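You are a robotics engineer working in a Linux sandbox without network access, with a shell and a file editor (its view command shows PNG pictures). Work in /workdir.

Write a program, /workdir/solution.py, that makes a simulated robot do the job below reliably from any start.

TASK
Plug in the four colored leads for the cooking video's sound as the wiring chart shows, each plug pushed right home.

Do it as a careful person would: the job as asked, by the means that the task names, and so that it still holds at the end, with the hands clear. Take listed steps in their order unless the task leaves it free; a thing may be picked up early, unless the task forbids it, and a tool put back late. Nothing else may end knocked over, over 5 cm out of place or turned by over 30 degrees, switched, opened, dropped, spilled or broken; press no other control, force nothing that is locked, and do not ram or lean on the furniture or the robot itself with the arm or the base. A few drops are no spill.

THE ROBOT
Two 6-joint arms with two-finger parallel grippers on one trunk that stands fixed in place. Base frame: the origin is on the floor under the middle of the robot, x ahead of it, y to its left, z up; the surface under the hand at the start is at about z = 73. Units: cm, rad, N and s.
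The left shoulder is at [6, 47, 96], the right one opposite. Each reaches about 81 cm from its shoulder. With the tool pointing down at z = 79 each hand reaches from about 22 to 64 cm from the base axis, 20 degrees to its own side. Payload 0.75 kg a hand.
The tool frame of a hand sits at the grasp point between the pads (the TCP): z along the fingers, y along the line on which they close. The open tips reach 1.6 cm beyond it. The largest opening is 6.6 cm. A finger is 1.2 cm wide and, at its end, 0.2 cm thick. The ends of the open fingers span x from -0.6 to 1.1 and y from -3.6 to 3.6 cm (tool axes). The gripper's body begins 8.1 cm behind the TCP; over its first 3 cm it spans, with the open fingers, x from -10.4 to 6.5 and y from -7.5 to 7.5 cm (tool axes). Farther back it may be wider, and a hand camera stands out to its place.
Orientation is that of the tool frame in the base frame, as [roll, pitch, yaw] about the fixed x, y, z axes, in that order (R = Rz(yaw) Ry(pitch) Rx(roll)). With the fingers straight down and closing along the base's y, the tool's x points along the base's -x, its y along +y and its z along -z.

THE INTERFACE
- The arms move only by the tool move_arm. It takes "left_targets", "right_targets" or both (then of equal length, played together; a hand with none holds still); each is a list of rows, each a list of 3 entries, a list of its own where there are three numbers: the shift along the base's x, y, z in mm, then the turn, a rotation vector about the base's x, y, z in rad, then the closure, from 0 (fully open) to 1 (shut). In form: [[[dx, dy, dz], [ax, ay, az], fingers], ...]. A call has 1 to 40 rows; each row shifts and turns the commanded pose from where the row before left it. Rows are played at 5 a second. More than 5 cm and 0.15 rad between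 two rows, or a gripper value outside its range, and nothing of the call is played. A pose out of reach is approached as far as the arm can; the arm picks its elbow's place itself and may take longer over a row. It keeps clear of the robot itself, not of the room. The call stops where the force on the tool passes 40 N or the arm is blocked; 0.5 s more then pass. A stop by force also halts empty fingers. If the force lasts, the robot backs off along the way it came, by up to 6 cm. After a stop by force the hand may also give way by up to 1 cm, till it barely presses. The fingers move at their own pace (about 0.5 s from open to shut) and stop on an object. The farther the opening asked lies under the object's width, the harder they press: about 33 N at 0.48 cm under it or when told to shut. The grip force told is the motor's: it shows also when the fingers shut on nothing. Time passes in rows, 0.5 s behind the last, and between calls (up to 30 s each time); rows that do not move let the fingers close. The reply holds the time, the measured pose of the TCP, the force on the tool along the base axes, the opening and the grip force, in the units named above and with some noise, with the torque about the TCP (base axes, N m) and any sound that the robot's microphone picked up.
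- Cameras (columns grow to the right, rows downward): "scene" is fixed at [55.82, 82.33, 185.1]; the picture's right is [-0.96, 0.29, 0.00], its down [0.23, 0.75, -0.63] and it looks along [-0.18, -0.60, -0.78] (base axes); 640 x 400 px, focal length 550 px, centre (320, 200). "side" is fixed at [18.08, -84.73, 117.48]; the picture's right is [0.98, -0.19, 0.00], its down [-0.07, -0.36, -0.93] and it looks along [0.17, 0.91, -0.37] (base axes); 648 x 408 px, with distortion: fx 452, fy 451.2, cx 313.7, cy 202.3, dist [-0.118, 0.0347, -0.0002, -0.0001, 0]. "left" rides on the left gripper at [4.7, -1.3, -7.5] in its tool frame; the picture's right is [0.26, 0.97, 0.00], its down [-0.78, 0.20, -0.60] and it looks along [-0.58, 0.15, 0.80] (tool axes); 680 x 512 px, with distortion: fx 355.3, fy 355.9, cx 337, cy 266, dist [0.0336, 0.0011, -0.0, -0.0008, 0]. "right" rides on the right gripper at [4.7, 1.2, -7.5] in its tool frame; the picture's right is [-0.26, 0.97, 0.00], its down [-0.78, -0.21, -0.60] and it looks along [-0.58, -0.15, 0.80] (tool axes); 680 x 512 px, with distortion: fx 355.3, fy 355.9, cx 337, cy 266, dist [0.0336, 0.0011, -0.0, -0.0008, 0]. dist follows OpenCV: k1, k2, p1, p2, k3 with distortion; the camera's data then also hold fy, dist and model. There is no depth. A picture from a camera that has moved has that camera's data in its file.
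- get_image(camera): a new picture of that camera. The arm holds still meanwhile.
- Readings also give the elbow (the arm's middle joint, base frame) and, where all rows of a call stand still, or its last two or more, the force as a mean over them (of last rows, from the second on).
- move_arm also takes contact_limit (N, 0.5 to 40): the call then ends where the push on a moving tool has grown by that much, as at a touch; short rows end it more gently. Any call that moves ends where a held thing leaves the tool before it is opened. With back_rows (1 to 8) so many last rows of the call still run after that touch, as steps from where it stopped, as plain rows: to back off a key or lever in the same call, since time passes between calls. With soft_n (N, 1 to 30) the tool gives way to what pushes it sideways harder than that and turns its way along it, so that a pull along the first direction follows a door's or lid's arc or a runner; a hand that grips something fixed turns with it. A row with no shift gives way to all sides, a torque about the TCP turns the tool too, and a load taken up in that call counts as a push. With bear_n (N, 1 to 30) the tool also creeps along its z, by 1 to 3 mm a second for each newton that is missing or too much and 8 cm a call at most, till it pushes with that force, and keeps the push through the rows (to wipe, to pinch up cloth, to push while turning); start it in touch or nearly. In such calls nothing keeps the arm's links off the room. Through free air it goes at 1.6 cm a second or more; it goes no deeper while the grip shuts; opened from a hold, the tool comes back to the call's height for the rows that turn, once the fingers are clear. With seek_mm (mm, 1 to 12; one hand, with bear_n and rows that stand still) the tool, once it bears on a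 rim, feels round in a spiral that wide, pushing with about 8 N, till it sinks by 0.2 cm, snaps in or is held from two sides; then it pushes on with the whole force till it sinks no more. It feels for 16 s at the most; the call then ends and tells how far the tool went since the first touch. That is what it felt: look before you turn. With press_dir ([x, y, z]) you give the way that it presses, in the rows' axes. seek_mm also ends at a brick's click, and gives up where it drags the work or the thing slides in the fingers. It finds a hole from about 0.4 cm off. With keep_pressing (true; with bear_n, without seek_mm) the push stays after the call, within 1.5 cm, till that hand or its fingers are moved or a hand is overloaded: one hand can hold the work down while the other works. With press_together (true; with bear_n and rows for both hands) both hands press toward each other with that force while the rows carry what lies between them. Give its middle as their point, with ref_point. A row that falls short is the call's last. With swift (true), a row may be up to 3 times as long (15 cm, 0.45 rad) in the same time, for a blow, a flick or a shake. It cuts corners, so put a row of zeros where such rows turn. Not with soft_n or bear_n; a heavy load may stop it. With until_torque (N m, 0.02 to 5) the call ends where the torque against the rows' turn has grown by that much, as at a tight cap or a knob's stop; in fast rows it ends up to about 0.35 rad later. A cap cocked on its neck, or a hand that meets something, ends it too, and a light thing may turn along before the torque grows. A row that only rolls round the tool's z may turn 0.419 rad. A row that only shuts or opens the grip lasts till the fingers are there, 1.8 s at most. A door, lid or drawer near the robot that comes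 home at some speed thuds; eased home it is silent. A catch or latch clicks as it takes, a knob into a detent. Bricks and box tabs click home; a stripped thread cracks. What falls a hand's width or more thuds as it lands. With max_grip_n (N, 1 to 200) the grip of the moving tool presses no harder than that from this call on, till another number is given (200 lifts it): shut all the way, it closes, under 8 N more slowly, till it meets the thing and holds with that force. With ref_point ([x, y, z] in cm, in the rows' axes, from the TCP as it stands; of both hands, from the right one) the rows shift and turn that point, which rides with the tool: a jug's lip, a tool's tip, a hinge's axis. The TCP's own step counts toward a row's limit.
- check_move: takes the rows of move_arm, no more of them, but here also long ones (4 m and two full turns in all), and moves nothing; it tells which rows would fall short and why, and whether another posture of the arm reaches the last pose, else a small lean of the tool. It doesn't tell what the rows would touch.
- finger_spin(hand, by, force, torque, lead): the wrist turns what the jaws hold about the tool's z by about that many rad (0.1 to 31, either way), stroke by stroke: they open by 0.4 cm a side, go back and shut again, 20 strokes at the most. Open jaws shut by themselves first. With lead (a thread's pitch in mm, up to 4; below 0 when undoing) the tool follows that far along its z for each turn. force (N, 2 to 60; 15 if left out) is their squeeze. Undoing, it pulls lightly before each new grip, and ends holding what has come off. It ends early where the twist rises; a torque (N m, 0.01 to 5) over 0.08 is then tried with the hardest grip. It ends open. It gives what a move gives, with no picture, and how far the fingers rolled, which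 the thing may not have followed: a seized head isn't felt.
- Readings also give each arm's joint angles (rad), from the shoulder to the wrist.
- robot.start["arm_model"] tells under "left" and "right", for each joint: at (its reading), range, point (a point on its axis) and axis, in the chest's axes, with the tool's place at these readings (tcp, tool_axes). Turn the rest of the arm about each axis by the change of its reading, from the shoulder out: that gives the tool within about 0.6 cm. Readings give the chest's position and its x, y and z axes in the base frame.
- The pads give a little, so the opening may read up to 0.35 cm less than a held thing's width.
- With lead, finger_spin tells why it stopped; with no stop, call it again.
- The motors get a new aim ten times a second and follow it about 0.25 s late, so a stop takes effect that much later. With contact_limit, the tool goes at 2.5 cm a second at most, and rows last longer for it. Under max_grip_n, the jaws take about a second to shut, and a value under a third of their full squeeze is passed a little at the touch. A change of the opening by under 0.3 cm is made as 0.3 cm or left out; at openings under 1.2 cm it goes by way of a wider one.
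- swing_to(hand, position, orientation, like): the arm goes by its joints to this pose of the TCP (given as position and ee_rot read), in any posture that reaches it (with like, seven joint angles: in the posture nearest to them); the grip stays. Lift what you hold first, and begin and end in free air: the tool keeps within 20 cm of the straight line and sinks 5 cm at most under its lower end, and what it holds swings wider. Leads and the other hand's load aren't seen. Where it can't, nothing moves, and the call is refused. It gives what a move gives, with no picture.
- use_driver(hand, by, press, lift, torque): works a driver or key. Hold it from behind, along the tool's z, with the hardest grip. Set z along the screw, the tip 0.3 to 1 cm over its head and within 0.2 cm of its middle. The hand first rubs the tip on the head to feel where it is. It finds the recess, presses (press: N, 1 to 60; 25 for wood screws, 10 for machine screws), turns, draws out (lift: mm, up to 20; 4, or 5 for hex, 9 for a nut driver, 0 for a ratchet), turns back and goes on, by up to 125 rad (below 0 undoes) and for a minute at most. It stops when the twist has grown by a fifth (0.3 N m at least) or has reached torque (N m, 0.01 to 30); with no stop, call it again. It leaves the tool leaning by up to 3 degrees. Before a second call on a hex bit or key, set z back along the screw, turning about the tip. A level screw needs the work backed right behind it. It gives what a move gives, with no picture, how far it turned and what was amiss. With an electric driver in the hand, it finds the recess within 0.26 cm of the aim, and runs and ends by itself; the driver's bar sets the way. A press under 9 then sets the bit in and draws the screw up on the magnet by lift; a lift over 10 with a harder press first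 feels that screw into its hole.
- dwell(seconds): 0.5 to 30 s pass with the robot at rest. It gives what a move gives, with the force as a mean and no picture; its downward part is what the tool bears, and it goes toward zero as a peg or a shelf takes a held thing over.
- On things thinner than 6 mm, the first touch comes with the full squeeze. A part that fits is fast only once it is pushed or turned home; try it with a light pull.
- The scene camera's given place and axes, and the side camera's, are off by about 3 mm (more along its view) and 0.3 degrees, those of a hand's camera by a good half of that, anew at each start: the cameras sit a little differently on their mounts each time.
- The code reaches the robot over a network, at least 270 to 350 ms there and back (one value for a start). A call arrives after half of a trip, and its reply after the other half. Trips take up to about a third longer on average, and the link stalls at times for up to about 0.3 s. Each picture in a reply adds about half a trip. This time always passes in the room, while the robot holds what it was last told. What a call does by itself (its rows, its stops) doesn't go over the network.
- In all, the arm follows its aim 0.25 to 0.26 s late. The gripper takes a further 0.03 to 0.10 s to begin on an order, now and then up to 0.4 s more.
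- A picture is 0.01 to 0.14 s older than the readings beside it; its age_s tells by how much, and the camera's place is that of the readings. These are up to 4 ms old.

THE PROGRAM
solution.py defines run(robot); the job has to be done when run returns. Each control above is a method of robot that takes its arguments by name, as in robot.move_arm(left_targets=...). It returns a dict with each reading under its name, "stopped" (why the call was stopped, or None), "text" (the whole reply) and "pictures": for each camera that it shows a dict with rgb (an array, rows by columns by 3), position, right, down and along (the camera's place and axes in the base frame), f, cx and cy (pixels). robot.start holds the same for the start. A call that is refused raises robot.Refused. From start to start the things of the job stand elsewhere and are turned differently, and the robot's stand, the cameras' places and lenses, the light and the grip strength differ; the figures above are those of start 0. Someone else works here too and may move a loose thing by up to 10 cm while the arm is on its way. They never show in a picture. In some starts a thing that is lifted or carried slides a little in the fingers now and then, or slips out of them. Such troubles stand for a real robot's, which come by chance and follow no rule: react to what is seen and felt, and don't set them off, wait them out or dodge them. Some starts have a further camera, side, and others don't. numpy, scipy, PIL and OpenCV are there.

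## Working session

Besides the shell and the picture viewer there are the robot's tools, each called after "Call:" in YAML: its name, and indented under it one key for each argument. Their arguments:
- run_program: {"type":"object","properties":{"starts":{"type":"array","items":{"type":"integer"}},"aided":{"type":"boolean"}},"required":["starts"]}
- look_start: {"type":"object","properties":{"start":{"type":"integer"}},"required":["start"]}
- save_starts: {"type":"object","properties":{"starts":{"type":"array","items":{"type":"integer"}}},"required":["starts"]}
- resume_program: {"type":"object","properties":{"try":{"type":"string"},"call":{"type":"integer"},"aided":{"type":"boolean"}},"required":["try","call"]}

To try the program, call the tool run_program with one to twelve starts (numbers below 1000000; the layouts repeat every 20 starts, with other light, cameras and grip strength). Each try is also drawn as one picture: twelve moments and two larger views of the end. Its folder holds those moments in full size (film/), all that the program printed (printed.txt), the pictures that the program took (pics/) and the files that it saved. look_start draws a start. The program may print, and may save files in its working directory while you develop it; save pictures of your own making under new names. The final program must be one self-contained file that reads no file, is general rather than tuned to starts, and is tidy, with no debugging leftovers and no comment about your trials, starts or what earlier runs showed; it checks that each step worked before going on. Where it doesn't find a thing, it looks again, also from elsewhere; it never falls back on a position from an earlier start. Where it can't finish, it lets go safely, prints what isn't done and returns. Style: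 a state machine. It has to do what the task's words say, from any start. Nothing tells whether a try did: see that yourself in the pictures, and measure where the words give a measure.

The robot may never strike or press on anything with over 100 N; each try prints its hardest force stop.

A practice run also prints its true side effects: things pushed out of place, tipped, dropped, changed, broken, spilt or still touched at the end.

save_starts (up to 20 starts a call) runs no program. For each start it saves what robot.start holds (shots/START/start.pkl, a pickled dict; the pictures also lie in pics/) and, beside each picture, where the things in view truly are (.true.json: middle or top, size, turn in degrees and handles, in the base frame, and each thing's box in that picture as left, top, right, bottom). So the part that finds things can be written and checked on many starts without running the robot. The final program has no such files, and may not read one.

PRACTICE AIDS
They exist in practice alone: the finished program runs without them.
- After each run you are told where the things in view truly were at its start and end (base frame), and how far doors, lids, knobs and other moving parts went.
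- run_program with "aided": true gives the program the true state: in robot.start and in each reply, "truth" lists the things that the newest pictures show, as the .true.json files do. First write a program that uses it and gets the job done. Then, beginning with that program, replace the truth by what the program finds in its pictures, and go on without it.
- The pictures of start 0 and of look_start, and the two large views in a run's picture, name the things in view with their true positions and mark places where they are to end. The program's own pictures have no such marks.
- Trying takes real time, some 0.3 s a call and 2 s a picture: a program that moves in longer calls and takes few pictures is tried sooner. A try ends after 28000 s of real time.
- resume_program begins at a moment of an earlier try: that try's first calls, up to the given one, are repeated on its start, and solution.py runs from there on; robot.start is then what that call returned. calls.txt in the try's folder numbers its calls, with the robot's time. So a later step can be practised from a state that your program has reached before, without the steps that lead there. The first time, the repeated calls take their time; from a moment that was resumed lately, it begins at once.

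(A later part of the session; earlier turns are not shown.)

```bash
cd /workdir && cat src/arm.py src/plan.py
```

```text
def lattice(*spans, step=1.5):
    return corners(*[np.linspace(low, high, int(np.ceil((high - low) / step)) + 1) for low, high in spans])


FINGERS = np.concatenate([finger(side, 3.0)[:4] * (1 - t) + finger(side, 3.0)[4:] * t
                          for side in (1, -1) for t in np.linspace(0, 1, 6)])
HAND = np.r_[lattice((-2.2, 2.7), (-3.8, 3.8), (-8, -5.5)),  # finger roots
             lattice((-2.5, 2.7), (-7.5, 7.5), (-11, -8.1)),  # rail
             lattice((-9.9, -3), (-2.4, 2.4), (-14, -9.4)),  # bracket
             lattice((-10.8, -10.8), (-2.4, 2.4), (-12, -11.2)),
             lattice((3.5, 6.5), (-2.5, 2.5), (-9.5, -7)),  # camera
             lattice((-3, 3), (-3, 3), (-20, -11), step=3)]  # wrist
FIXTURES = np.array([
    [(0, -47, 0), (10, 24.2, 7.7)],  # housings
    [(-1.2, -48, 0), (10, 25, 1.5)],  # board
    [(3.2, -14.2, 0), (5.5, 0, 9.3)],  # knobs
    [(1.5, 19.2, 0), (4.8, 22.6, 19.2)],  # red microphone
    [(1.5, 8.3, 0), (4.8, 11.7, 19.2)],  # blue microphone
    [(4.5, -37, 0), (8, -26.5, 14.2)],  # monitor's screen
    [(11, -90, 0), (30, 30, 35)],  # charts
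    [(-25.2, -90, 0), (-19, -58.5, 10.6)],  # jars
    [(-14, -90, 0), (6, -64, 9)],  # rack
])
STAND = np.array([(-20, -70, 0), (18.5, 70, 82)])  # the robot's own stand, in the base frame


def clearance(points, boxes):
    outside = np.maximum(boxes[:, None, 0] - points, points - boxes[:, None, 1])
    return np.min(np.linalg.norm(np.maximum(outside, 0), axis=2) + np.minimum(outside.max(2), 0))


def between(start, goals, step, turn=0.1):
    """Poses along straight lines from start through the goals."""
    poses = []
    for goal in goals:
        d = difference(start, goal)
        n = int(max(1, np.ceil(np.linalg.norm(d[:3]) / step), np.ceil(np.linalg.norm(d[3:]) / turn)))
        poses += [frame(rot(k * d[3:]) @ start[:3, :3], start[:3, 3] + k * d[:3]) for k in np.arange(1, n + 1) / n]
        start = goal
    return poses


class Setback(Exception):
    """A step did not work out."""


class Arm:
    """One arm, commanded by true poses of its tool in the bench frame."""

    def __init__(self, robot, name, calibration):
        self.robot, self.name, self.calibration = robot, name, calibration
        self.side = 1 if name == "left" else -1
        self.slot = slice(6, 24) if name == "left" else slice(24, 42)
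        start, model = robot.start, robot.start["arm_model"][name]
        chest = frame(np.array(start["chest axes"]).T, np.round(start["chest position"], 1))
        self.axes = np.array(model["axis"])[JOINTS] @ chest[:3, :3].T
        self.axes /= np.linalg.norm(self.axes, axis=1, keepdims=True)
        self.points = apply(chest, np.array(model["point"])[JOINTS])
        self.home = chest @ frame(rot(rotvec(np.array(model["tool_axes"]).T)), model["tcp"])
        self.at = np.array(model["at"])[JOINTS]
        self.range = np.array(model["range"])[JOINTS]
        self.shoulder = self.points[1]
        self.slack = np.zeros(6)  # by how much friction holds each joint behind its aim
        self.bias = np.zeros(6)  # the shift and turn by which the tool was last off its aim beyond that
        self.closure = 0.0
        self.snapped = False
        self.centre = 0.0  # where the fingers meet, along the tool's y
        self.read(start)
        self.aim = self.reading
        self.mount = inverse(self.reading) @ camera_pose(start["pictures"][name])

    def forward(self, q, base=np.eye(4)):
        T, axes, points = base, [], []
        for axis, point, angle in zip(self.axes, self.points, q - self.at):
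            axes.append(T[:3, :3] @ axis)
            points.append(apply(T, point))
            T = T @ turn_about(point, axis * angle)
        return T @ self.home, np.array(axes), np.array(points)

    def solve(self, goal, q, base=np.eye(4), rounds=20, damping=0.02):
        """Joint angles near q for this pose, and what is left of the way (cm)."""
        scale = np.array([1, 1, 1, 15, 15, 15.0])
        for _ in range(rounds):
            T, axes, points = self.forward(q, base)
            error = difference(T, goal) * scale
            if np.linalg.norm(error) < 0.003:
                break
            J = np.r_[np.cross(axes, T[:3, 3] - points).T, axes.T] * scale[:, None]
            step = np.linalg.solve(J.T @ J + damping * np.eye(6), J.T @ error)
            q = np.clip(q + step * min(1, 0.4 / (np.abs(step).max() + 1e-9)), *self.range.T)
        return q, np.linalg.norm(error)

    def joints_for(self, goal, q):
        """Joint readings at which the tool truly has this pose in the bench frame."""
        offsets = self.calibration.x[self.slot][6:12]
        q, miss = self.solve(goal, q + offsets, self.calibration.base(self))
        return q - offsets, miss

    def strain(self, poses, boxes=FIXTURES, q=np.array([0.8, 0.4, 1.7, 0.0, 0.9, 0.8])):
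        """How near these poses come to the arm's limits or the boxes: 0 if far, infinite if too near."""
        boxes = np.r_[boxes, [STAND + self.calibration.x[:3]]]
        rooms = [min(clearance(apply(pose, HAND), boxes), clearance(apply(pose, FINGERS), boxes) + 1.2) for pose in poses]
        if min(rooms) < 0.7:
            return np.inf
        worst = 0.0
        for pose, room in zip(poses, rooms):
            q, miss = self.joints_for(pose, q)
            margins = np.array([(room - 0.7) / 1.5, (q[2] - 0.5) / 0.5, (q[4] - 0.2) / 0.3,
                                (np.minimum(q - self.range[:, 0], self.range[:, 1] - q).min() - 0.08) / 0.3])
            if miss > 0.05 or margins.min() < 0:
                return np.inf
            worst = max(worst, np.sum(np.maximum(1 - margins, 0) ** 2))
        return worst

    def read(self, reply):
        roll, pitch, yaw = reply[self.name + "_ee_rot"]
        self.reading = frame(rot([0, 0, yaw]) @ rot([0, pitch, 0]) @ rot([roll, 0, 0]), reply[self.name + "_position"])
        self.q = self.solve(self.reading, np.array(reply[self.name + "_joint angles"])[JOINTS], rounds=2, damping=20)[0]
        self.gap = reply[self.name + "_finger_gap"]

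    @property
    def pose(self):
        return self.calibration.poses(self, self.q)[0]

    def aim_for(self, q):
        """The pose to command for these joint aims: the arm sags the more, the farther it reaches."""
        T = self.forward(q)[0]
        outward = T[:2, 3] - self.shoulder[:2]
        reach = np.linalg.norm(outward)
        sag = np.r_[outward * 0.02 * (1 - 20 / reach), 0.042 * (reach - 35)]
        return frame(rot(self.bias[3:]) @ T[:3, :3], T[:3, 3] + sag + self.bias[:3])

    def play(self, aims, rest, **options):
        """Lead the commanded pose through these aims, then keep it for so many rows."""
        aims = between(self.aim, aims, 4.5, 0.14)
        aims += (aims or [self.aim])[-1:] * rest
        for first in range(0, len(aims), 40):
            rows = []
            for aim in aims[first:first + 40]:
                d, self.aim = difference(self.aim, aim).round(12), aim
                rows.append([list(d[:3] * 10), list(d[3:]), self.closure])
            reply = self.robot.move_arm(**{self.name + "_targets": rows}, **options)
            self.read(reply)
            self.snapped |= "snap" in str(reply.get("heard"))
            if reply["stopped"]:
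                self.aim = self.reading
                break
            if any("out of reach" in key for key in reply):
                self.aim = self.aim_for(self.q + self.slack)
        return reply["stopped"]

    def move(self, *goals, step=3.0):
        """Straight through the given poses; each joint is aimed ahead by its friction play."""
        path = [self.q]
        for pose in between(self.pose, goals, step):
            path.append(self.joints_for(pose, path[-1])[0])
        slack, aims = self.slack, []
        for before, after in zip(path, path[1:]):
            slack = np.where(np.abs(after - before) > 4e-4, PLAY * np.sign(after - before), slack)
            aims.append(self.aim_for(after + slack))
        stopped = self.play(aims, 1)
        if stopped or np.linalg.norm(difference(self.pose, goals[-1])[:3]) > 2:
            self.bias = np.zeros(6)
            raise Setback(stopped or "the arm did not get to its goal")
        self.slack = np.where(np.abs(self.q - path[0]) > 0.002, slack, np.clip(path[-1] + slack - self.q, -PLAY, PLAY))
        self.bias = np.clip(self.bias + difference(self.aim_for(self.q + self.slack), self.aim), -MOST_BIAS, MOST_BIAS)

    def seek(self, radius):
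        """Feel for a hole ahead, and end with a touch so that the commanded pose is known again."""
        ahead = self.calibration.base(self)[0, :3]
        stopped = self.play([], 5, bear_n=9, seek_mm=radius, press_dir=list(ahead))
        for _ in range(3):
            stopped = stopped or self.play([shifted(self.aim, 1.5 * ahead)], 0, contact_limit=1.5)

    def press(self, goal, point, force, rocking=0.0):
        """Aim the soft joints past the goal so that they push along x at the point (N), rocking round sideways."""
        q = self.joints_for(goal, self.q)[0]
        _, axes, points = self.forward(self.q + self.calibration.x[self.slot][6:12], self.calibration.base(self))
        give = np.cross(axes, point - points) / 100 / STIFFNESS[:, None]
        aims = []
        for angle in np.arange(8 if rocking else 0) * np.pi / 4:
            aims.append([force, rocking * np.sin(angle), rocking * np.cos(angle)])
        aims = np.array(aims + [[force, 0.0, 0.0]])
        leads = aims @ give[0]
        aims[:, 1] -= (leads - np.clip(leads, -MOST_LEAD, MOST_LEAD)) / give[0, 1]
        return self.play(between(self.aim, [self.aim_for(q + self.slack + give @ aim) for aim in aims], 1.5, 0.06), 2)

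    def relax(self):
        self.press(self.pose, self.pose[:3, 3], 0)

    def settle(self, goal, tolerance, tries=4):
        for _ in range(tries):
            d = difference(self.pose, goal)
            if np.linalg.norm(d[:3]) < tolerance and np.linalg.norm(d[3:]) < 0.015:
                break
            self.move(goal)

    def travel(self, goal, height, boxes=FIXTURES):
        """To the goal by way of at least this height, with a detour where the straight way is tight."""
        start, routes = self.pose, []
        for rise, back in [(0, 0), (0, 3), (4, 0), (4, 4), (0, 7), (10, 0), (10, 7), (16, 10)]:
            ups = [shifted(end, [0, 0, max(0, height + rise - end[2, 3])]) for end in (start, goal)]
            route = [ups[0], shifted(ups[0], [-back * (start[0, 3] > -14), 0, 0]),
                     shifted(ups[1], [-back * (goal[0, 3] > -14), 0, 0]), ups[1], goal]
            poses = [pose for pose in between(start, route, 3, 0.2) if np.abs(difference(start, pose)[:3]).max() > 1.5]
            strain = self.strain(poses + [goal], boxes, self.q)
            routes.append((strain + 0.03 * (rise + back), route))
            if strain < self.strain([goal], boxes) + 0.4:
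                break
        strain, route = min(routes, key=lambda r: r[0])
        if strain == np.inf:
            raise Setback("there is no free way to the goal")
        self.move(*[pose for before, pose in zip([start] + route, route) if pose is goal or not np.allclose(before, pose)])

    def open_to(self, gap):
        self.closure = float(np.clip(1 - gap / WIDEST, 0, 1))
        self.play([], 1)

    def look(self):
        picture = self.robot.get_image(camera=self.name)["pictures"][self.name]
        view = View(picture, self.mount, self.gap)
        view.q = self.solve(camera_pose(picture) @ inverse(self.mount), self.q, rounds=3, damping=20)[0]
        view.tool, view.pose, _ = self.calibration.poses(self, view.q)
        view.sockets = self.calibration.observe(self, view)
        return view


def heading(pose):
    return np.degrees(np.arctan2(pose[1, 0], pose[0, 0]))


def lying_at(plug, x, y, yaw):
    return frame(rot([0, 0, np.radians(yaw)]), [x, y, plug.width / 2])


def at_socket(plug, socket, depth, roll=0.0):
    """The plug's pose in line with the socket, its tip so deep in it."""
    return frame(rot([np.radians(roll), 0, 0]), [depth - plug.tip[0], SOCKETS[socket][0], SOCKET_Z])


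def fingertip_drop(R):
    """How far the fingers reach below the tool's origin in this attitude."""
    return -np.min(np.r_[finger(1, 1.5), finger(-1, 1.5)] @ R[2])


def grasp_pose(lying, tilt, along=-0.2, aside=0.0):
    """The tool's pose with its fingertips just over the bench on either side of the plug's body."""
    R = attitude(tilt, heading(lying))
    place = apply(lying, [along, aside, 0]) - R @ [0.1, 0, 1.1]
    return frame(R, [place[0], place[1], fingertip_drop(R) + 0.08 + max(0, lying[2, 3] - 0.95)])


def hover_pose(lying, tilt):
    return shifted(grasp_pose(lying, tilt, along=-0.7 - 0.06 * tilt), [0, 0, 4.5])


def usual_grip(plug, tilt):
    """The plug's pose in the tool frame when it is taken from the bench with this tilt."""
    lying = lying_at(plug, 0, 0, 0)
    return inverse(grasp_pose(lying, tilt)) @ lying


def way_in(view, plug, lying):
    """How far behind the grip the fingers can come down clear of leads, and whether one lies across the plug."""
    leads, side = plug.leads_around(view, lying), plug.width / 2 + 0.8

    def crowding(xs, ys, zs):
        return np.mean(sample(leads, view.project(apply(lying, lattice(xs, ys, zs, step=0.25)))))

    heights = (0.3 - plug.width / 2, plug.width / 2)
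    costs = {back: 0.01 * back + sum(crowding((-1.0 - back, 0.5 - back), (y, y), heights) for y in (side, -side)) for back in range(4)}
    return min(costs, key=costs.get), crowding((-0.5, plug.tip[0] + 0.3), (-side, side), (0.4, 0.9)) > 0.03


def pick_strain(arm, lying, tilt, boxes):
    return arm.strain([hover_pose(lying, tilt), grasp_pose(lying, tilt)], boxes)


def best_roll(arm, plug, socket, grip, boxes):
    """Strain and roll about the plug's axis of the easiest way to push it in with this grip."""
    ways = []
    for roll in (0, 12, -12, 24, -24, 36, -36):
        poses = [at_socket(plug, socket, depth, roll) @ inverse(grip) for depth in (-2.5, plug.pin)]
        ways.append((arm.strain(poses, boxes) + 0.4 * (roll / 30) ** 2, roll))
        if ways[-1][0] < 0.05 + 0.4 * (roll / 30) ** 2:
            break
    return min(ways)


def insert_strains(arms, plug, socket, boxes):
    """For each arm and tilt with which the plug can be pushed into the socket, the strain of it."""
    strains = {}
    for arm in arms:
        for tilt in TILTS:
            strain = best_roll(arm, plug, socket, usual_grip(plug, tilt), boxes)[0]
            if strain < np.inf:
                strains[arm, tilt] = strain + 0.3 * ((tilt - 29) / 15) ** 2
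    return strains


def best_pick(lying, strains, boxes):
    """Strain, arm and tilt of the easiest way to take the plug straight from where it lies to its socket."""
    best = (np.inf, None, None)
    for (arm, tilt), strain in sorted(strains.items(), key=lambda item: item[1]):
        if strain < best[0]:
            best = min(best, (strain + pick_strain(arm, lying, tilt, boxes), arm, tilt), key=lambda way: way[0])
    return best
```

Call:
run_program:
  starts: [2,5]

```text
start 2: the program ran to its end; ended at 622 s after 311 calls; force stops 2, the hardest at 40 N; side effects: none; picture: runs/025_start2/film.png
truly, at the start (base frame, cm): red lead middle [31.7, 24.2, 73.4]; red plug middle [39.9, 34.3, 73.7], turned -59.0 degrees; red plug middle [44.0, 27.4, 73.7], turned -60.0 degrees; blue lead middle [31.9, 14.7, 73.3]; blue plug middle [44.3, 17.2, 73.8], turned -99.0 degrees; blue plug middle [43.6, 9.1, 73.7], turned -97.0 degrees; green lead middle [32.7, -2.5, 73.3]; green plug middle [44.1, -6.2, 73.6], turned -127.0 degrees; green plug middle [39.3, -12.5, 73.6], turned -127.0 degrees; yellow lead middle [24.3, -32.1, 73.0]; yellow plug middle [35.7, -29.4, 73.6], turned -97.0 degrees; yellow plug middle [34.8, -37.4, 73.6], turned -97.0 degrees; first mixer knob middle [57.0, 7.8, 81.4], turned to 0.0 degrees (shut 0.0, open 270.0); second mixer knob middle [57.0, 3.8, 81.4], turned to 0.0 degrees (shut 0.0, open 270.0); mixer phones knob middle [57.0, -0.1, 81.4], turned to 0.0 degrees (shut 0.0, open 270.0); mixer line knob middle [57.0, -4.1, 81.4], turned to 0.0 degrees (shut 0.0, open 270.0)
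truly, at the end (base frame, cm): red lead middle [40.4, 19.9, 74.9]; red plug middle [52.3, 30.0, 77.6], turned -90.0 degrees; red plug middle [52.3, 9.0, 77.6], turned -90.0 degrees; blue lead middle [42.4, 6.5, 75.5]; blue plug middle [52.3, 19.0, 77.6], turned -90.0 degrees; blue plug middle [52.2, 4.0, 77.6], turned -90.0 degrees; green lead middle [40.5, -13.0, 74.9]; green plug middle [51.5, -6.0, 77.6], turned -90.0 degrees; green plug middle [51.5, -20.3, 77.6], turned -90.0 degrees; yellow lead middle [40.6, -23.0, 75.1]; yellow plug middle [51.1, -11.0, 77.7], turned -90.0 degrees; yellow plug middle [51.2, -34.7, 77.5], turned -91.0 degrees; bean jar middle [30.6, -52.5, 78.2], turned -107.0 degrees; bean jar middle [30.6, -61.5, 78.2], turned -90.0 degrees; bean jar middle [30.6, -70.5, 78.2], turned -73.0 degrees; vented sprouter lid middle [47.8, 61.2, 74.5], turned 1.0 degrees
truly, parts that move: first mixer knob turns from 0 (shut) to 270 (open) degrees: 0 at the start, 0 to 0 on the way, 0 at the end; second mixer knob turns from 0 (shut) to 270 (open) degrees: 0 at the start, 0 to 0 on the way, 0 at the end; mixer phones knob turns from 0 (shut) to 270 (open) degrees: 0 at the start, 0 to 0 on the way, 0 at the end; mixer line knob turns from 0 (shut) to 270 (open) degrees: 0 at the start, 0 to 0 on the way, 0 at the end

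start 5: the program ran to its end; ended at 565 s after 282 calls; force stops 4, the hardest at 40 N; side effects: none; picture: runs/025_start5/film.png
truly, at the start (base frame, cm): red lead middle [25.7, 17.0, 73.4]; red plug middle [36.7, 23.3, 73.7], turned -78.0 degrees; red plug middle [38.3, 15.4, 73.7], turned -79.0 degrees; blue lead middle [24.7, 1.2, 73.3]; blue plug middle [37.4, 3.1, 73.7], turned -101.0 degrees; blue plug middle [36.0, -4.8, 73.7], turned -100.0 degrees; green lead middle [26.4, -26.2, 73.3]; green plug middle [38.3, -24.3, 73.6], turned -100.0 degrees; green plug middle [36.8, -32.2, 73.6], turned -100.0 degrees; yellow lead middle [31.4, -43.9, 73.3]; yellow plug middle [43.1, -42.0, 73.6], turned -101.0 degrees; yellow plug middle [41.5, -49.9, 73.6], turned -101.0 degrees; first mixer knob middle [52.0, -2.2, 81.4], turned to 0.0 degrees (shut 0.0, open 270.0); second mixer knob middle [52.0, -6.2, 81.4], turned to 0.0 degrees (shut 0.0, open 270.0); mixer phones knob middle [52.0, -10.1, 81.4], turned to 0.0 degrees (shut 0.0, open 270.0); mixer line knob middle [52.0, -14.1, 81.4], turned to 0.0 degrees (shut 0.0, open 270.0)
truly, at the end (base frame, cm): red lead middle [35.4, 9.9, 74.9]; red plug middle [47.3, 20.0, 77.6], turned -90.0 degrees; red plug middle [47.3, -1.0, 77.6], turned -90.0 degrees; blue lead middle [37.4, -3.4, 75.5]; blue plug middle [47.2, 9.0, 77.6], turned -90.0 degrees; blue plug middle [47.3, -6.0, 77.6], turned -90.0 degrees; green lead middle [35.6, -23.4, 74.9]; green plug middle [46.5, -16.0, 77.6], turned -90.0 degrees; green plug middle [46.5, -30.3, 77.6], turned -90.0 degrees; yellow lead middle [35.6, -32.9, 74.9]; yellow plug middle [46.3, -21.0, 77.6], turned -90.0 degrees; yellow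 plug middle [46.3, -44.7, 77.6], turned -90.0 degrees; bean jar middle [25.6, -62.5, 78.2], turned -107.0 degrees; mixer line knob middle [52.0, -14.1, 81.4], turned to 0.0 degrees (shut 0.0, open 270.0); mixer phones knob middle [52.0, -10.1, 81.4], turned to 0.0 degrees (shut 0.0, open 270.0); bean jar middle [25.6, -71.5, 78.2], turned -90.0 degrees
truly, parts that move: first mixer knob turns from 0 (shut) to 270 (open) degrees: 0 at the start, 0 to 0 on the way, 0 at the end; second mixer knob turns from 0 (shut) to 270 (open) degrees: 0 at the start, 0 to 0 on the way, 0 at the end; mixer phones knob turns from 0 (shut) to 270 (open) degrees: 0 at the start, 0 to 0 on the way, 0 at the end; mixer line knob turns from 0 (shut) to 270 (open) degrees: 0 at the start, 0 to 0 on the way, 0 at the end
```

```bash
cd /workdir && cat src/core.py src/vision.py src/calib.py src/dev.py
```

```text
import numpy as np
import cv2

# The bench frame: origin on the bench top under the mixer's MIC 1 socket, x into the
# sockets, y to the left along their row, z up.  Lengths in cm.
SOCKET_Z = 4.7
SOCKETS = {  # name: (y, diameter of the metal ring, colour of the housing)
    "red microphone OUT": (20.9, 1.75, "red"),
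    "blue microphone OUT": (9.98, 1.75, "blue"),
    "mixer MIC 1": (0.0, 1.75, "grey"),
    "mixer MIC 2": (-5.0, 1.75, "grey"),
    "mixer PHONES": (-10.0, 1.37, "grey"),
    "mixer LINE": (-15.0, 1.37, "grey"),
    "mixer POWER": (-20.0, 1.37, "grey"),
    "monitor AUDIO": (-29.29, 1.37, "grey"),
    "monitor PHONES": (-34.08, 1.37, "grey"),
    "battery 12 V": (-43.65, 1.37, "orange"),
}
WIRING = {
    "red": ("red microphone OUT", "mixer MIC 1"),
    "blue": ("blue microphone OUT", "mixer MIC 2"),
    "green": ("mixer LINE", "monitor AUDIO"),
    "yellow": ("mixer POWER", "battery 12 V"),
}
RINGS = np.array([[0.0, y, SOCKET_Z] for y, _, _ in SOCKETS.values()])
RING_WIDTHS = np.array([width for _, width, _ in SOCKETS.values()])
HOUSINGS = [colour for _, _, colour in SOCKETS.values()]
WOOD = np.array([0.35, -0.38], np.float32)  # log(red / green) and log(blue / green) of the bench top
WIDEST = 6.6
TILTS = (8, 15, 22, 29, 35, 41)  # degrees by which the fingers may lean toward the pin of the plug they hold
JOINTS = [0, 1, 3, 4, 5, 6]
PLAY = np.array([4.5, 12.5, 6.5, 1.2, 0.6, 3.5]) * 1e-3  # rad by which friction lets each joint trail its aim
STIFFNESS = np.array([77.0, 185.0, 260.0, 51.0, 70.0, 20.0])  # N m per rad
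MOST_BIAS = np.array([1.6, 1.6, 1.6, 0.05, 0.05, 0.05])  # cm and rad; a greater miss means that something is in the way
MOST_LEAD = 0.11  # rad by which the waist may be aimed ahead before the arm counts as blocked


def rot(vector):
    return cv2.Rodrigues(np.asarray(vector, float))[0]


def rotvec(R):
    return cv2.Rodrigues(np.ascontiguousarray(R))[0].ravel()


def frame(R=np.eye(3), p=(0, 0, 0)):
    T = np.eye(4)
    T[:3, :3], T[:3, 3] = R, p
    return T


def inverse(T):
    return frame(T[:3, :3].T, -T[:3, :3].T @ T[:3, 3])


def apply(T, points):
    return np.asarray(points, float) @ T[:3, :3].T + T[:3, 3]


def shifted(T, shift):
    return frame(T[:3, :3], T[:3, 3] + shift)


def turn_about(point, vector):
    R = rot(vector)
    return frame(R, point - R @ point)


def difference(A, B):
    """Shift and turn that lead from pose A to pose B."""
    return np.r_[B[:3, 3] - A[:3, 3], rotvec(B[:3, :3] @ A[:3, :3].T)]


def attitude(tilt, yaw=0.0, roll=0.0):
    """Fingers down, leaning forward by tilt; rolled about the heading, which is yaw (degrees)."""
    tilt, yaw, roll = np.radians([tilt, yaw, roll])
    return rot([0, 0, yaw]) @ rot([roll, 0, 0]) @ rot([0, -tilt, 0]) @ np.diag([-1.0, 1.0, -1.0])


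def camera_pose(picture):
    axes = np.array([picture["right"], picture["down"], picture["along"]], float).T
    return frame(rot(rotvec(axes)), picture["position"])


def corners(xs, ys, zs):
    return np.array([(x, y, z) for x in xs for y in ys for z in zs], float)


def finger(side, gap):
    """Corners of one finger in the tool frame."""
    inner = gap / 2
    return np.r_[corners((-0.6, 1.1), (inner, inner + 0.3), (1.6,)),
                 corners((-2.2, 2.7), (inner, inner + 2.2), (-5.0,))] * [1, side, 1]


def colour_margins(smooth):
    """By how much each pixel has each colour (above 0: it has it), with the wooden top as the reference."""
    logs = np.log(smooth + 8)
    chroma = logs[..., ::2] - logs[..., 1:2]
    few, wood = chroma[::4, ::4], WOOD
    for _ in range(4):
        near = np.linalg.norm(few - wood, axis=2) < 0.17
        if near.sum() > 200:
            wood = np.median(few[near], 0)
    red, blue = np.moveaxis(chroma - np.clip(wood - WOOD, -0.15, 0.15), 2, 0)
    brightness = float(np.median(smooth[::4, ::4, 0][near])) if near.any() else 120.0
    light = smooth.max(2)
    glare = light / min(1.4 * brightness, 220) - 1

    def either(plain, pale):
        return np.maximum(np.min(plain, 0), np.min(pale + [glare], 0))

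    return {
        "red": either([red + 0.9 * blue - 0.3, red - 0.25], [red + 2 * blue, red - 0.13]),
        "blue": either([blue - red - 0.35], [blue - red - 0.28]),
        "green": either([-red - 0.15, -blue - 0.1], [-red - 0.08, -blue - 0.05, blue - 2 * red]),
        "yellow": either([-blue - 0.7 * red - 0.42, red + 0.2], [-blue - 3 * red, -blue - 0.2, red + 0.1]),
        "orange": np.minimum(red - 0.45, -blue - 0.3),
        "black": 0.55 - light / brightness,
    }


def sample(image, pixels):
    grid = np.asarray(pixels, np.float32)
    values = cv2.remap(image, grid.reshape(len(grid), -1, 2), None, cv2.INTER_LINEAR, borderMode=cv2.BORDER_CONSTANT)
    return values.reshape(grid.shape[:-1] + image.shape[2:])


class View:
    """A picture of a hand's camera, free of distortion, with its pose in the bench frame."""

    def __init__(self, picture, mount, gap):
        self.f = picture["f"]
        self.K = np.array([[self.f, 0, picture["cx"]], [0, picture.get("fy", self.f), picture["cy"]], [0, 0, 1.0]])
        distortion = np.asarray(picture.get("dist", np.zeros(5)), float)
        self.rgb = cv2.undistort(picture["rgb"], self.K, distortion)
        self.smooth = cv2.GaussianBlur(self.rgb.astype(np.float32), (0, 0), 0.8)
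        self.margins = colour_margins(self.smooth)
        self.free = cv2.erode(cv2.undistort(np.ones(self.rgb.shape[:2], np.float32), self.K, distortion), np.ones((7, 7)), borderValue=0)
        for side in (1, -1):
            cv2.fillConvexPoly(self.free, cv2.convexHull(self.project(finger(side, gap), mount).astype(np.int32)), 0)
        self.pose = self.tool = self.q = None
        self.sockets, self.plugs = [], {}

    def has(self, colour):
        return np.clip(0.5 + self.margins[colour] / 0.2, 0, 1)

    def tinged(self, colour):
        return np.clip(1 + self.margins[colour] / 0.22, 0, 1)

    def others(self, colour):
        """Where the picture shows the colour of another lead."""
        return np.any([self.margins[other] > 0 for other in WIRING if other != colour], 0).astype(np.uint8)

    def project(self, points, pose=None):
        local = apply(inverse(self.pose if pose is None else pose), points) @ self.K.T
        return local[..., :2] / np.maximum(local[..., 2:], 0.5)

    def depth(self, points):
        return apply(inverse(self.pose), points)[..., 2]

    def shows(self, points):
        """Whether each point lies in the picture and clear of the fingers."""
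        return sample(self.free, self.project(np.reshape(points, (-1, 3)))).ravel() > 0.9

    def on_level(self, pixels, z):
        rays = np.c_[pixels, np.ones(len(pixels))] @ np.linalg.inv(self.K).T @ self.pose[:3, :3].T
        return self.pose[:3, 3] + rays * ((z - self.pose[2, 3]) / np.minimum(rays[:, 2:], -1e-3))


class Plug:
    """The shape of a lead's plugs.  Plug frame: origin in the body's middle, x toward the pin."""

    LYING = [1.0, 1.0, 0.1, 0.02, 0.04, 0.3]
    ASKEW = [1.0, 0.3, 0.3, 0.4, 0.12, 0.2]
    HELD = [0.5, 0.3, 0.3, 0.02, 0.15, 0.015]
    SEATED = [1.0, 0.15, 0.05, 0.3, 0.02, 0.02]

    def __init__(self, colour, width, pin, pin_width):
        self.colour, self.width, self.pin = colour, width, pin
        half, radius = np.array([3.0, width, width]) / 2, 0.31
        self.tip = np.array([half[0] + pin, 0, 0])
        ball = corners(*[(0, 0.45, 1)] * 3)
        ball = ball[ball.max(1) == 1]
        ball /= np.linalg.norm(ball, axis=1, keepdims=True)
        signs = corners(*[(-1, 1)] * 3)
        angles = np.arange(16) * np.pi / 8
        circle = np.c_[0 * angles, np.cos(angles), np.sin(angles)]
        self.box = (half - radius / 3) * signs
        self.parts = [((half - radius + radius * ball) * signs[:, None]).reshape(-1, 3),
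                      np.r_[circle * 0.42 - [half[0], 0, 0], circle * 0.29 - [half[0] + 1, 0, 0]],
                      np.r_[circle * pin_width / 2 + [half[0], 0, 0], circle * pin_width / 2 + self.tip]]

    def outline(self, view, pose, held):
        """Points on the visible outlines of body (0), black sleeve (1) and pin (2), their normals and parts."""
        hulls, rows = [], []
        for part in self.parts:
            pixels = view.project(apply(pose, part)).astype(np.float32)
            order = cv2.convexHull(pixels, returnPoints=False).ravel()
            hulls.append((part[np.r_[order, order[0]]], pixels[np.r_[order, order[0]]]))
        eye = apply(inverse(pose), view.pose[:3, 3])
        covers = [1, None, 0] if eye[0] < 0 else [2, 0, None]
        for k, ((points, pixels), cover) in enumerate(zip(hulls, covers)):
            steps = np.diff(pixels, axis=0)
            lengths = np.linalg.norm(steps, axis=1) + 1e-6
            along = np.r_[0, np.cumsum(lengths)]
            s = np.arange(0, along[-1], max(1.5, along[-1] / 120, view.f / view.depth(pose[:3, 3]) / 14))
            i = np.searchsorted(along, s, "right") - 1
            t = ((s - along[i]) / lengths[i])[:, None]
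            on, normals = points[i] + t * (points[i + 1] - points[i]), (steps / lengths[:, None])[i, ::-1] * [1, -1]
            seen = np.array([cover is None or cv2.pointPolygonTest(hulls[cover][1], tuple(pixel), True) < -1.5
                             for pixel in (pixels[i] + t * steps[i]).tolist()])
            if held and k == 0:
                seen &= (on[:, 1] * np.sign(eye[1]) < 0.3) | (np.abs(on[:, 0]) > 1.17)
            rows.append(np.c_[on, normals, np.full(len(s), k)][seen])
        rows = np.concatenate(rows)
        return rows[:, :3], rows[:, 3:5], rows[:, 5].astype(int)

    def edge_strengths(self, view, pixels, normals, parts, reach):
        """Along each normal: the offsets, the slope of the picture, and how like the part's edge it is."""
        steps = np.arange(-reach - 2, reach + 2.1, 0.5)
        lines = pixels[:, None] + steps[:, None] * normals[:, None]
        colours, own, black = (sample(image, lines) for image in (view.smooth, view.tinged(self.colour), view.tinged("black")))
        slope = np.linalg.norm(colours[:, 5:-3] - colours[:, 3:-5], axis=2)
        gates = np.stack([own[:, :-8] * (1 - 0.6 * own[:, 8:]),
                          black[:, :-8] * (colours[:, 8:].max(2) > colours[:, :-8].max(2)),
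                          np.full(slope.shape, 0.6 if reach <= 3 else 0.0)])
        return steps[4:-4], slope, slope * gates[parts, np.arange(len(parts))]

    def refine(self, view, pose, expected, spread, reaches=(7, 5, 4, 3, 3)):
        """Fit the outline, tied to the expected pose by spread (cm and rad, plug axes): pose, share that fits."""
        stiffness = np.diag(1 / np.asarray(spread, float) ** 2)
        nudges = [frame(rot(d[3:]), d[:3]) for d in np.eye(6) * 1e-3]
        for reach in reaches:
            points, normals, parts = self.outline(view, pose, spread is self.HELD)
            pixels = view.project(apply(pose, points))
            steps, slope, strength = self.edge_strengths(view, pixels, normals, parts, reach)
            strength = strength[:, 1:-1] * (slope[:, 1:-1] >= np.maximum(slope[:, :-2], slope[:, 2:]))
            rows, best = np.arange(len(parts)), np.argmax(strength * np.exp(-(steps[1:-1] / reach) ** 2), 1)
            before, top, after = (slope[rows, best + k] for k in range(3))
            offset = steps[1 + best] + 0.25 * np.clip((after - before) / np.maximum(2 * top - before - after, 1e-3), -1, 1)
            clear = np.clip((strength[rows, best] - 1.5) / 6, 0, 1)
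            J = np.array([((view.project(apply(pose @ n, points)) - pixels) * normals).sum(1) for n in nudges]).T / 1e-3
            pull, d = difference(np.eye(4), inverse(pose) @ expected), np.zeros(6)
            for _ in range(5):
                weights = 0.5 * clear / (1 + ((offset - J @ d) / (reach / 2.5)) ** 2) ** 2
                d = np.linalg.solve(J.T * weights @ J + stiffness, J.T @ (weights * offset) + stiffness @ pull)
            pose = pose @ frame(rot(d[3:]), d[:3])
        seen = (parts < 2) & (sample(view.others(self.colour), pixels - 3 * normals).ravel() == 0)
        fits = seen & (np.abs(offset - J @ d) < 1.5) & (clear > 0.2)
        return pose, fits.sum() / max(seen.sum(), 0.7 * np.sum(parts < 2))

    def near(self, view, expected, spread):
        """The plug near an expected pose, held or seated, from where it may have slid or tipped: pose, share that fits."""
        held, span = spread is self.HELD, 45
        pitches = np.radians(range(-35, 36, 5)) if held else [0.0]
        slope_x, slope_y = (cv2.Sobel(view.smooth, cv2.CV_32F, k, 1 - k) / 8 for k in (1, 0))
        maps = {}
        for k in range(16):
            n = np.array([np.cos(k * np.pi / 8), np.sin(k * np.pi / 8)], np.float32)
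            edge = cv2.dilate(np.minimum(np.linalg.norm(slope_x * n[0] + slope_y * n[1], axis=2) / 14, 1), np.ones((3, 3)))
            for part, colour in enumerate((self.colour, "black")):
                inner = cv2.warpAffine(view.tinged(colour), np.c_[np.eye(2), 3 * n], edge.shape[::-1])
                maps[part, k] = np.pad(edge * inner, 2 * span)
        guesses, ray = [], expected[:3, 3] - view.pose[:3, 3]
        for pitch in pitches:
            for farther in (-0.05, 0.0, 0.05):
                pose = shifted(expected @ frame(rot([0, pitch, 0])), farther * ray)
                points, normals, parts = self.outline(view, pose, held)
                pixels = np.clip(np.round(view.project(apply(pose, points))), -span, np.add(view.free.shape[::-1], span - 1)).astype(int) + span
                ways = np.round(np.arctan2(normals[:, 1], normals[:, 0]) / (np.pi / 8)).astype(int) % 16
                score = np.mean([maps[part, way][v:v + 2 * span + 1, u:u + 2 * span + 1]
                                 for (u, v), way, part in zip(pixels, ways, parts) if part < 2], 0)
                _, top, _, (u, v) = cv2.minMaxLoc(score)
                shift = view.pose[:3, :2] @ [u - span, v - span] * view.depth(pose[:3, 3]) / view.f
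                guesses.append((top, shifted(pose, shift)))
        guesses.sort(key=lambda guess: -guess[0])
        return max((self.refine(view, pose, expected, spread, (5, 4, 3, 3, 3)) for _, pose in guesses[:4]), key=lambda fit: fit[1])

    def likeness(self, view, poses):
        """For each pose, how well the colours in the picture suit a plug there (1 at best)."""
        probes = np.r_[self.box, [[-1.9, 0, 0], [-2.2, 0, 0], [-3.0, 0, 0]]]
        pixels = view.project(probes @ np.swapaxes(poses[:, :3, :3], 1, 2) + poses[:, None, :3, 3])
        box, middle = pixels[:, :8], pixels[:, :8].mean(1, keepdims=True)
        angles = np.arange(16) * np.pi / 8
        outline = np.take_along_axis(box, np.argmax(box @ [np.cos(angles), np.sin(angles)], 1)[..., None], 1)
        sides = np.roll(outline, -1, 1) - outline
        weights = np.linalg.norm(sides, axis=2)
        weights = np.tile(weights / weights.sum(1, keepdims=True) / 3, 3)
        rim = np.concatenate([outline + k * sides for k in (0.17, 0.5, 0.83)], 1) - middle
< truncated lines 291-306 >
..."""The plugs that lie on the bench in this view: pairs of a pose and whether it is seen whole and fits."""
        own = cv2.morphologyEx((view.margins[self.colour] > 0).astype(np.uint8), cv2.MORPH_OPEN, np.ones((3, 3)))
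        mask = cv2.morphologyEx(own | view.others(self.colour), cv2.MORPH_CLOSE, np.ones((5, 5)))
        inset = cv2.distanceTransform(mask & cv2.dilate(own, np.ones((19, 19))), cv2.DIST_L2, 5)
        rows, columns = np.nonzero(inset > 2.5)
        places = view.on_level(np.c_[columns, rows], self.width / 2)
        inset = inset[rows, columns] * view.depth(places) / view.f
        places = places[(inset > 0.45) & (inset < 1.8) & (np.abs(places[:, :2] - [-21, -10]) < [21, 52]).all(1)]
        places = np.unique(np.round(places[:, :2] / 0.3), axis=0)[:1000] * 0.3
        if not len(places):
            return []
        headings = np.array([frame(rot([0, 0, a]), [0, 0, self.width / 2]) for a in np.radians(range(0, 360, 12))])
        poses = np.tile(headings, (len(places), 1, 1))
        poses[:, :2, 3] = np.repeat(places, len(headings), 0)
        scores, found = self.likeness(view, poses), []
        while scores.max() > 0.5 and len(found) < 4:
            best = poses[np.argmax(scores)]
            nearby = (np.abs(apply(inverse(best), poses[:, :3, 3])[:, :2]) < [2.8, 1.2]).all(1)
            opposite = poses[np.argmax(scores * nearby * (poses[:, :3, 0] @ best[:3, 0] < -0.7))]
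            on_edge = frame(rot([np.pi / 4, 0, 0]), [0, 0, 0.2 * self.width])
            fits = []
            for guess, spread in ((best, self.LYING), (best @ on_edge, self.ASKEW), (opposite, self.LYING), (opposite @ on_edge, self.ASKEW)):
                pose, share = self.refine(view, guess, guess, spread)
                fits.append((share - 0.04 * len(fits), pose))
                if share > 0.65:
                    break
            share, pose = max(fits, key=lambda fit: fit[0])
            pose = pose if share > 0.5 else best
            body = view.project(apply(pose, lattice((-1.3, 1.3), (-0.45, 0.45), (0, 0), step=0.15)))
            coloured, crossed = sample(own, body).mean(), sample(view.others(self.colour), body).mean()
            whole = view.shows(apply(pose, [[-2.6, 0, 0], [0, 0, 0], [2.2, 0, 0]])).all()
            if coloured > 0.5 or (share > 0.7 and coloured > 0.3):
                found.append((pose, share > 0.6 and scores.max() > 0.55 and coloured + crossed > 0.88 and whole))
            scores[nearby] = 0
        return found


PLUGS = {plug.colour: plug for plug in (Plug("red", 1.5, 3.0, 0.58), Plug("blue", 1.5, 3.0, 0.58),
                                        Plug("green", 1.3, 1.4, 0.3), Plug("yellow", 1.3, 1.0, 0.45))}


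def find_rings(rgb):
    """Bright rings with a dark hole: rows of column, row, mean diameter."""
    zoom = 2
    grey = cv2.resize(cv2.GaussianBlur(rgb.min(2), (0, 0), 0.5), None, fx=zoom, fy=zoom, interpolation=cv2.INTER_CUBIC)
    hits = []
    for level in range(44, 236, 10):
        contours, tree = cv2.findContours((grey > level).astype(np.uint8), cv2.RETR_CCOMP, cv2.CHAIN_APPROX_NONE)
        for contour, (_, _, child, parent) in zip(contours, tree[0] if contours else []):
            if parent >= 0 or child < 0 or tree[0][child][0] >= 0 or not 40 < len(contour) < 450 or len(contours[child]) < 8:
                continue
            centre, axes, _ = cv2.fitEllipse(contour)
            hole, bore, _ = cv2.fitEllipse(contours[child])
            area, bore_share = np.pi / 4 * axes[0] * axes[1], bore[0] * bore[1] / (axes[0] * axes[1])
            if (abs(cv2.contourArea(contour) - area) < 0.025 * area and axes[0] > 0.35 * axes[1]
                    and np.hypot(*np.subtract(centre, hole)) < 0.1 * axes[0] + 0.5
                    and 0.03 < bore_share < 0.42):
                hits.append([*(np.add(centre, 0.5) / zoom - 0.5), np.sqrt(axes[0] * axes[1]) / zoom, bore_share])
    hits, rings = np.reshape(hits, (-1, 4)), []
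    while len(hits):
        same = np.hypot(*(hits[:, :2] - hits[0, :2]).T) < 3
        if same.sum() >= 2 and np.median(hits[same, 3]) < 0.32:
            rings.append(np.median(hits[same, :3], 0))
        hits = hits[~same]
    return np.reshape(rings, (-1, 3))


def housing_colour(view, ring):
    angles = np.arange(12) * np.pi / 6
    around = ring[:2] + 0.85 * ring[2] * np.c_[np.cos(angles), np.sin(angles)]
    return next((colour for colour in ("red", "blue", "orange") if np.median(sample(view.margins[colour], around)) > 0), "grey")


class Calibration:
    """Kalman filter on the socket rings: where the bench is, and how both arms' readings err."""

    def __init__(self):
        self.x = np.zeros(42)
        self.x[:3] = [-51.0, -9.0, -73.0]
        arm = [0.5] * 3 + [0.005] * 3 + [0.015, 0.012, 0.012, 0.05, 0.04, 0.04] + [0.17] * 3 + [0.004] * 3
        self.P = np.diag(np.array([5.0, 10.0, 0.2, 0.002, 0.002, 0.06] + arm + arm) ** 2)

    def poses(self, arm, q, x=None):
        """Tool and camera in the bench frame, and the camera's derivative by the state."""
        x = self.x if x is None else x
        own = x[arm.slot]
        bench = frame(rot(x[3:6]), x[:3])
        base = bench @ shifted(turn_about(arm.shoulder, own[3:6]), own[:3])
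        tool, axes, points = arm.forward(q + own[6:12], base)
        camera = tool @ arm.mount @ frame(rot(own[15:]), own[12:15])
        c, eye, zero = camera[:3, 3], np.eye(3), np.zeros((3, 3))

        def turning(axes, points):
            return np.r_[np.cross(axes, c - points).T, axes.T]

        G = np.zeros((6, len(x)))
        G[:, :6] = np.c_[np.r_[eye, zero], turning(eye, x[:3])]
        G[:, arm.slot] = np.c_[np.r_[eye, zero], turning(eye, points[1]), turning(axes, points),
                               np.r_[camera[:3, :3], zero], np.r_[zero, camera[:3, :3]]]
        return tool, camera, G

    def base(self, arm):
        own = self.x[arm.slot]
        return frame(rot(self.x[3:6]), self.x[:3]) @ shifted(turn_about(arm.shoulder, own[3:6]), own[:3])

    JITTER = np.diag(np.array([0.04] * 3 + [0.0012] * 3) ** 2)

    @staticmethod
    def pixel_slopes(view, camera, points):
        centre = view.project(points, camera)
        moved = [frame(rot(d[3:]) @ camera[:3, :3], camera[:3, 3] + d[:3]) for d in np.eye(6) * 1e-4]
        return centre.ravel(), np.array([(view.project(points, m) - centre).ravel() for m in moved]).T / 1e-4

    def solve(self, arm, q, view, points, pixels):
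        """The state that these rings lead to: misfit, state, covariance, camera pose."""
        x = self.x
        for _ in range(4):
            _, camera, G = self.poses(arm, q, x)
            expected, C = self.pixel_slopes(view, camera, points)
            H = C @ G
            S = H @ self.P @ H.T + C @ self.JITTER @ C.T + 0.3 ** 2 * np.eye(len(H))
            surprise = pixels.ravel() - expected + H @ (x - self.x)
            weighted = np.linalg.solve(S, surprise)
            x = self.x + self.P @ H.T @ weighted
        d = self.JITTER @ C.T @ weighted
        camera = self.poses(arm, q, x)[1]
        camera = frame(rot(d[3:]) @ camera[:3, :3], camera[:3, 3] + d[:3])
        return surprise @ weighted, x, self.P - self.P @ H.T @ np.linalg.solve(S, H @ self.P), camera

    def observe(self, arm, view):
        """Tell which ring is which, learn from them, and correct the view's pose.  Gives the sockets seen."""
        rings = find_rings(view.rgb)
        housings = [housing_colour(view, ring) for ring in rings]
        _, camera, G = self.poses(arm, view.q)
        expected, C = self.pixel_slopes(view, camera, RINGS)
        doubt = C @ (G @ self.P @ G.T + self.JITTER) @ C.T + np.eye(len(C))
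        pairs = []
        for i, j in np.ndindex(len(rings), len(RINGS)):
            rows = slice(2 * j, 2 * j + 2)
            off = rings[i, :2] - expected[rows]
            if off @ np.linalg.solve(doubt[rows, rows], off) < 40:
                pairs.append((i, j))

        def judge(chosen):
            seen, named = np.array(chosen).T
            misfit, x, P, camera = self.solve(arm, view.q, view, RINGS[named], rings[seen, :2])
            centres = view.project(RINGS[named], camera)
            spans = np.stack([view.project(RINGS[named] + d, camera) - centres for d in np.eye(3)[1:] * 0.01], 1)
            sizes = np.sqrt(np.abs(np.linalg.det(spans))) * 100 * RING_WIDTHS[named]
            odd = sum(housings[i] != HOUSINGS[j] for i, j in chosen) + 2 * np.sum(np.abs(rings[seen, 2] / sizes - 1) > 0.17)
            return 12 * (len(chosen) - odd) - misfit / 2, dict(chosen), x, P, camera

        readings = []
        for seed in pairs:
            if any(reading[1].get(seed[0]) == seed[1] for reading in readings):
                continue
            reading = judge([seed])
            untried = list(pairs) if reading[0] > -6 else []
            while True:
                centres = view.project(RINGS, reading[4])
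                misses = {(i, j): np.linalg.norm(rings[i, :2] - centres[j]) / rings[i, 2] for i, j in untried
                          if i not in reading[1] and j not in reading[1].values()}
                if min(misses.values(), default=9) > 1.5:
                    break
                pair = min(misses, key=misses.get)
                untried.remove(pair)
                reading = max(reading, judge([*reading[1].items(), pair]), key=lambda r: r[0])
            readings.append(reading)
        readings.sort(key=lambda r: -r[0])
        if not readings:
            return []
        score, names, x, P, camera = readings[0]
        rivals = [r[0] for r in readings if any(names.get(i, j) != j for i, j in r[1].items())]
        lone_guess = len(names) == 1 and np.diag(doubt).reshape(-1, 2)[list(names.values())].mean() > 400
        if score < max(rivals + [0]) + 4 or lone_guess:
            return []
        self.x, self.P = x, P
        view.tool, view.pose = self.poses(arm, view.q)[0], camera
        return [list(SOCKETS)[j] for j in names.values()]


import pickle, builtins
np.set_printoptions(suppress=True, linewidth=200, precision=2)
_n = [0]; _views = []; _moves = []; _log = open('log.txt', 'w'); _calls = [0]; _t = [0]; _inpush = [0]
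def L(*a):
    _log.write(f'[{_n[0]} c{_calls[0]} t{_t[0]:.0f}] ' + ' '.join(str(x) for x in a) + '\n'); _log.flush()
def print(*a):
    L('!!', *a)
    if 'Not done' in a[0]: builtins.print(a[0][-25:])
def wrap(cls, name):
    def deco(f):
        old = getattr(cls, name)
        def new(self, *a, **k): return f(old, self, *a, **k)
        new.__name__ = name
        setattr(cls, name, new)
    return deco
@wrap(Arm, 'look')
def _(old, self):
    v = old(self); _n[0] += 1; _calls[0] += 1
    _views.append((self.name, v.pose, v.tool, self.gap, None, v.sockets))
    pickle.dump(_views, open('views.pkl', 'wb'))
    return v
@wrap(Arm, 'read')
def _(old, self, r):
    old(self, r); _t[0] = r['time_s']; self.reply = r; self.wrench = np.r_[r[self.name + '_wrist_force'], r[self.name + '_ft_torque']]
    if r is self.robot.start: return
    _calls[0] += 1
    if r['stopped'] and 'sank' not in r['stopped'] and not (_inpush[0] and '40 N' in r['stopped']): L('   stop', r['stopped'][:100])
    for k in r:
        if 'out of reach' in k: L('   REACH', r[k][:110])
    if r.get('heard') and r['heard'] != 'snap': L('   heard', r['heard'])
@wrap(Arm, 'move')
def _(old, self, *g, **k):
    q0, s0 = self.q.copy(), self.slack.copy(); old(self, *g, **k)
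    _moves.append((self.name, q0, s0, self.joints_for(g[-1], self.q)[0], self.q.copy(), self.slack.copy(), len(g), self.gap, self.wrench, self.bias.copy()))
_press = []
@wrap(Arm, 'press')
def _(old, self, goal, point, force, rocking=0):
    s = old(self, goal, point, force, rocking)
    if force: _press.append('%d:%.2f(%d,%.1f)%s' % (force, J[0].plug.pin - J[0].tip[0], np.linalg.norm(self.wrench[:3]), np.degrees(np.linalg.norm(difference(self.pose, J[0].in_line(0))[3:])), '*' * self.snapped + 'S' * bool(s)))
    return s
_way_in = way_in
def way_in(*a):
    r = _way_in(*a)
    if any(r): L('   way in', r)
    return r
@wrap(Arm, 'seek')
def _(old, self, r):
    t0, c = J[0].tip, _calls[0]; old(self, r); L('   seek from', t0, 'to', J[0].tip, 'calls', _calls[0] - c)
@wrap(Job, 'push')
def _(old, self):
    p0, t0 = self.arm.pose, self.tip; _press.clear(); _inpush[0] = 1; r = old(self); _inpush[0] = 0
    L('   push', *_press, 'to', self.tip); return r
@wrap(Job, 'enter')
def _(old, self):
    t0 = self.tip; r = old(self)
    if r != self.push: L('   MISS from', t0, 'to', self.tip)
    return r
J = []
@wrap(Job, 'run')
def _(old, self):
    J.append(self); old(self); pickle.dump(_moves, open('moves.pkl', 'wb')); L('end', self.setbacks.values())
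@wrap(Job, 'measure_grip')
def _(old, self, view):
    ok = old(self, view)
    L('   grip', ok, self.grip[:3, 3], 'pitch %.1f' % np.degrees(rotvec(attitude(self.tilt) @ self.grip[:3, :3])[1]), 'share %.2f' % _share[0], 'ring', self.socket in view.sockets, 'gap', self.arm.gap, 'tip', self.tip)
    return ok
_share = [0]
@wrap(Plug, 'near')
def _(old, self, *a):
    r = old(self, *a); _share[0] = r[1]; return r
@wrap(Job, 'short_of_home')
def _(old, self, view, socket):
    s = old(self, view, socket); L('   short', socket, s if s is None else round(s, 2), 'share %.2f' % _share[0]); return s
@wrap(Job, 'approach')
def _(old, self):
    L(self.socket, self.arm.name, 'tilt', self.tilt, 'at', self.lying[:3, 3].round(1), round(heading(self.lying)), '' if self.place is None else ('->', self.place[:2, 3], heading(self.place), 'TUG' * (self.socket in self.awkward)))
    return old(self)
@wrap(Job, 'align')
def _(old, self):
    L('  align roll', self.roll); return old(self)
@wrap(Job, 'regrip')
def _(old, self):
    print('regrip', self.socket); return old(self)
_states = {}
def _snapshot(job):
    d = {k: v for k, v in job.__dict__.items() if k not in ('view', 'calibration', 'arms', 'arm', 'plug', 'seats')}
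    return pickle.dumps((d, job.calibration.__dict__, [{k: v for k, v in a.__dict__.items() if k not in ('robot', 'calibration', 'reply')} for a in job.arms],
                         job.arm and job.arms.index(job.arm), job.plug and job.plug.colour, {s: (job.arms.index(v[0]),) + tuple(v[1:]) for s, v in job.seats.items()}))
def _restore(robot, blob):
    d, c, arms, arm, plug, seats = pickle.loads(blob)
    job = Job.__new__(Job); job.__dict__.update(d); job.calibration = Calibration(); job.calibration.__dict__.update(c); job.arms = []
    for a in arms:
        b = Arm.__new__(Arm); b.__dict__.update(a); b.robot, b.calibration = robot, job.calibration; job.arms.append(b)
    job.arm = job.arms[arm]; job.plug = PLUGS[plug]; job.seats = {s: (job.arms[v[0]],) + tuple(v[1:]) for s, v in seats.items()}
    return job
for _name in ('choose', 'approach', 'carry', 'align', 'enter', 'push', 'verify', 'recover'):
    @wrap(Job, _name)
    def _(old, self, name=_name):
        _states[_calls[0], name] = _snapshot(self); pickle.dump(_states, open('states.pkl', 'wb')); return old(self)
```

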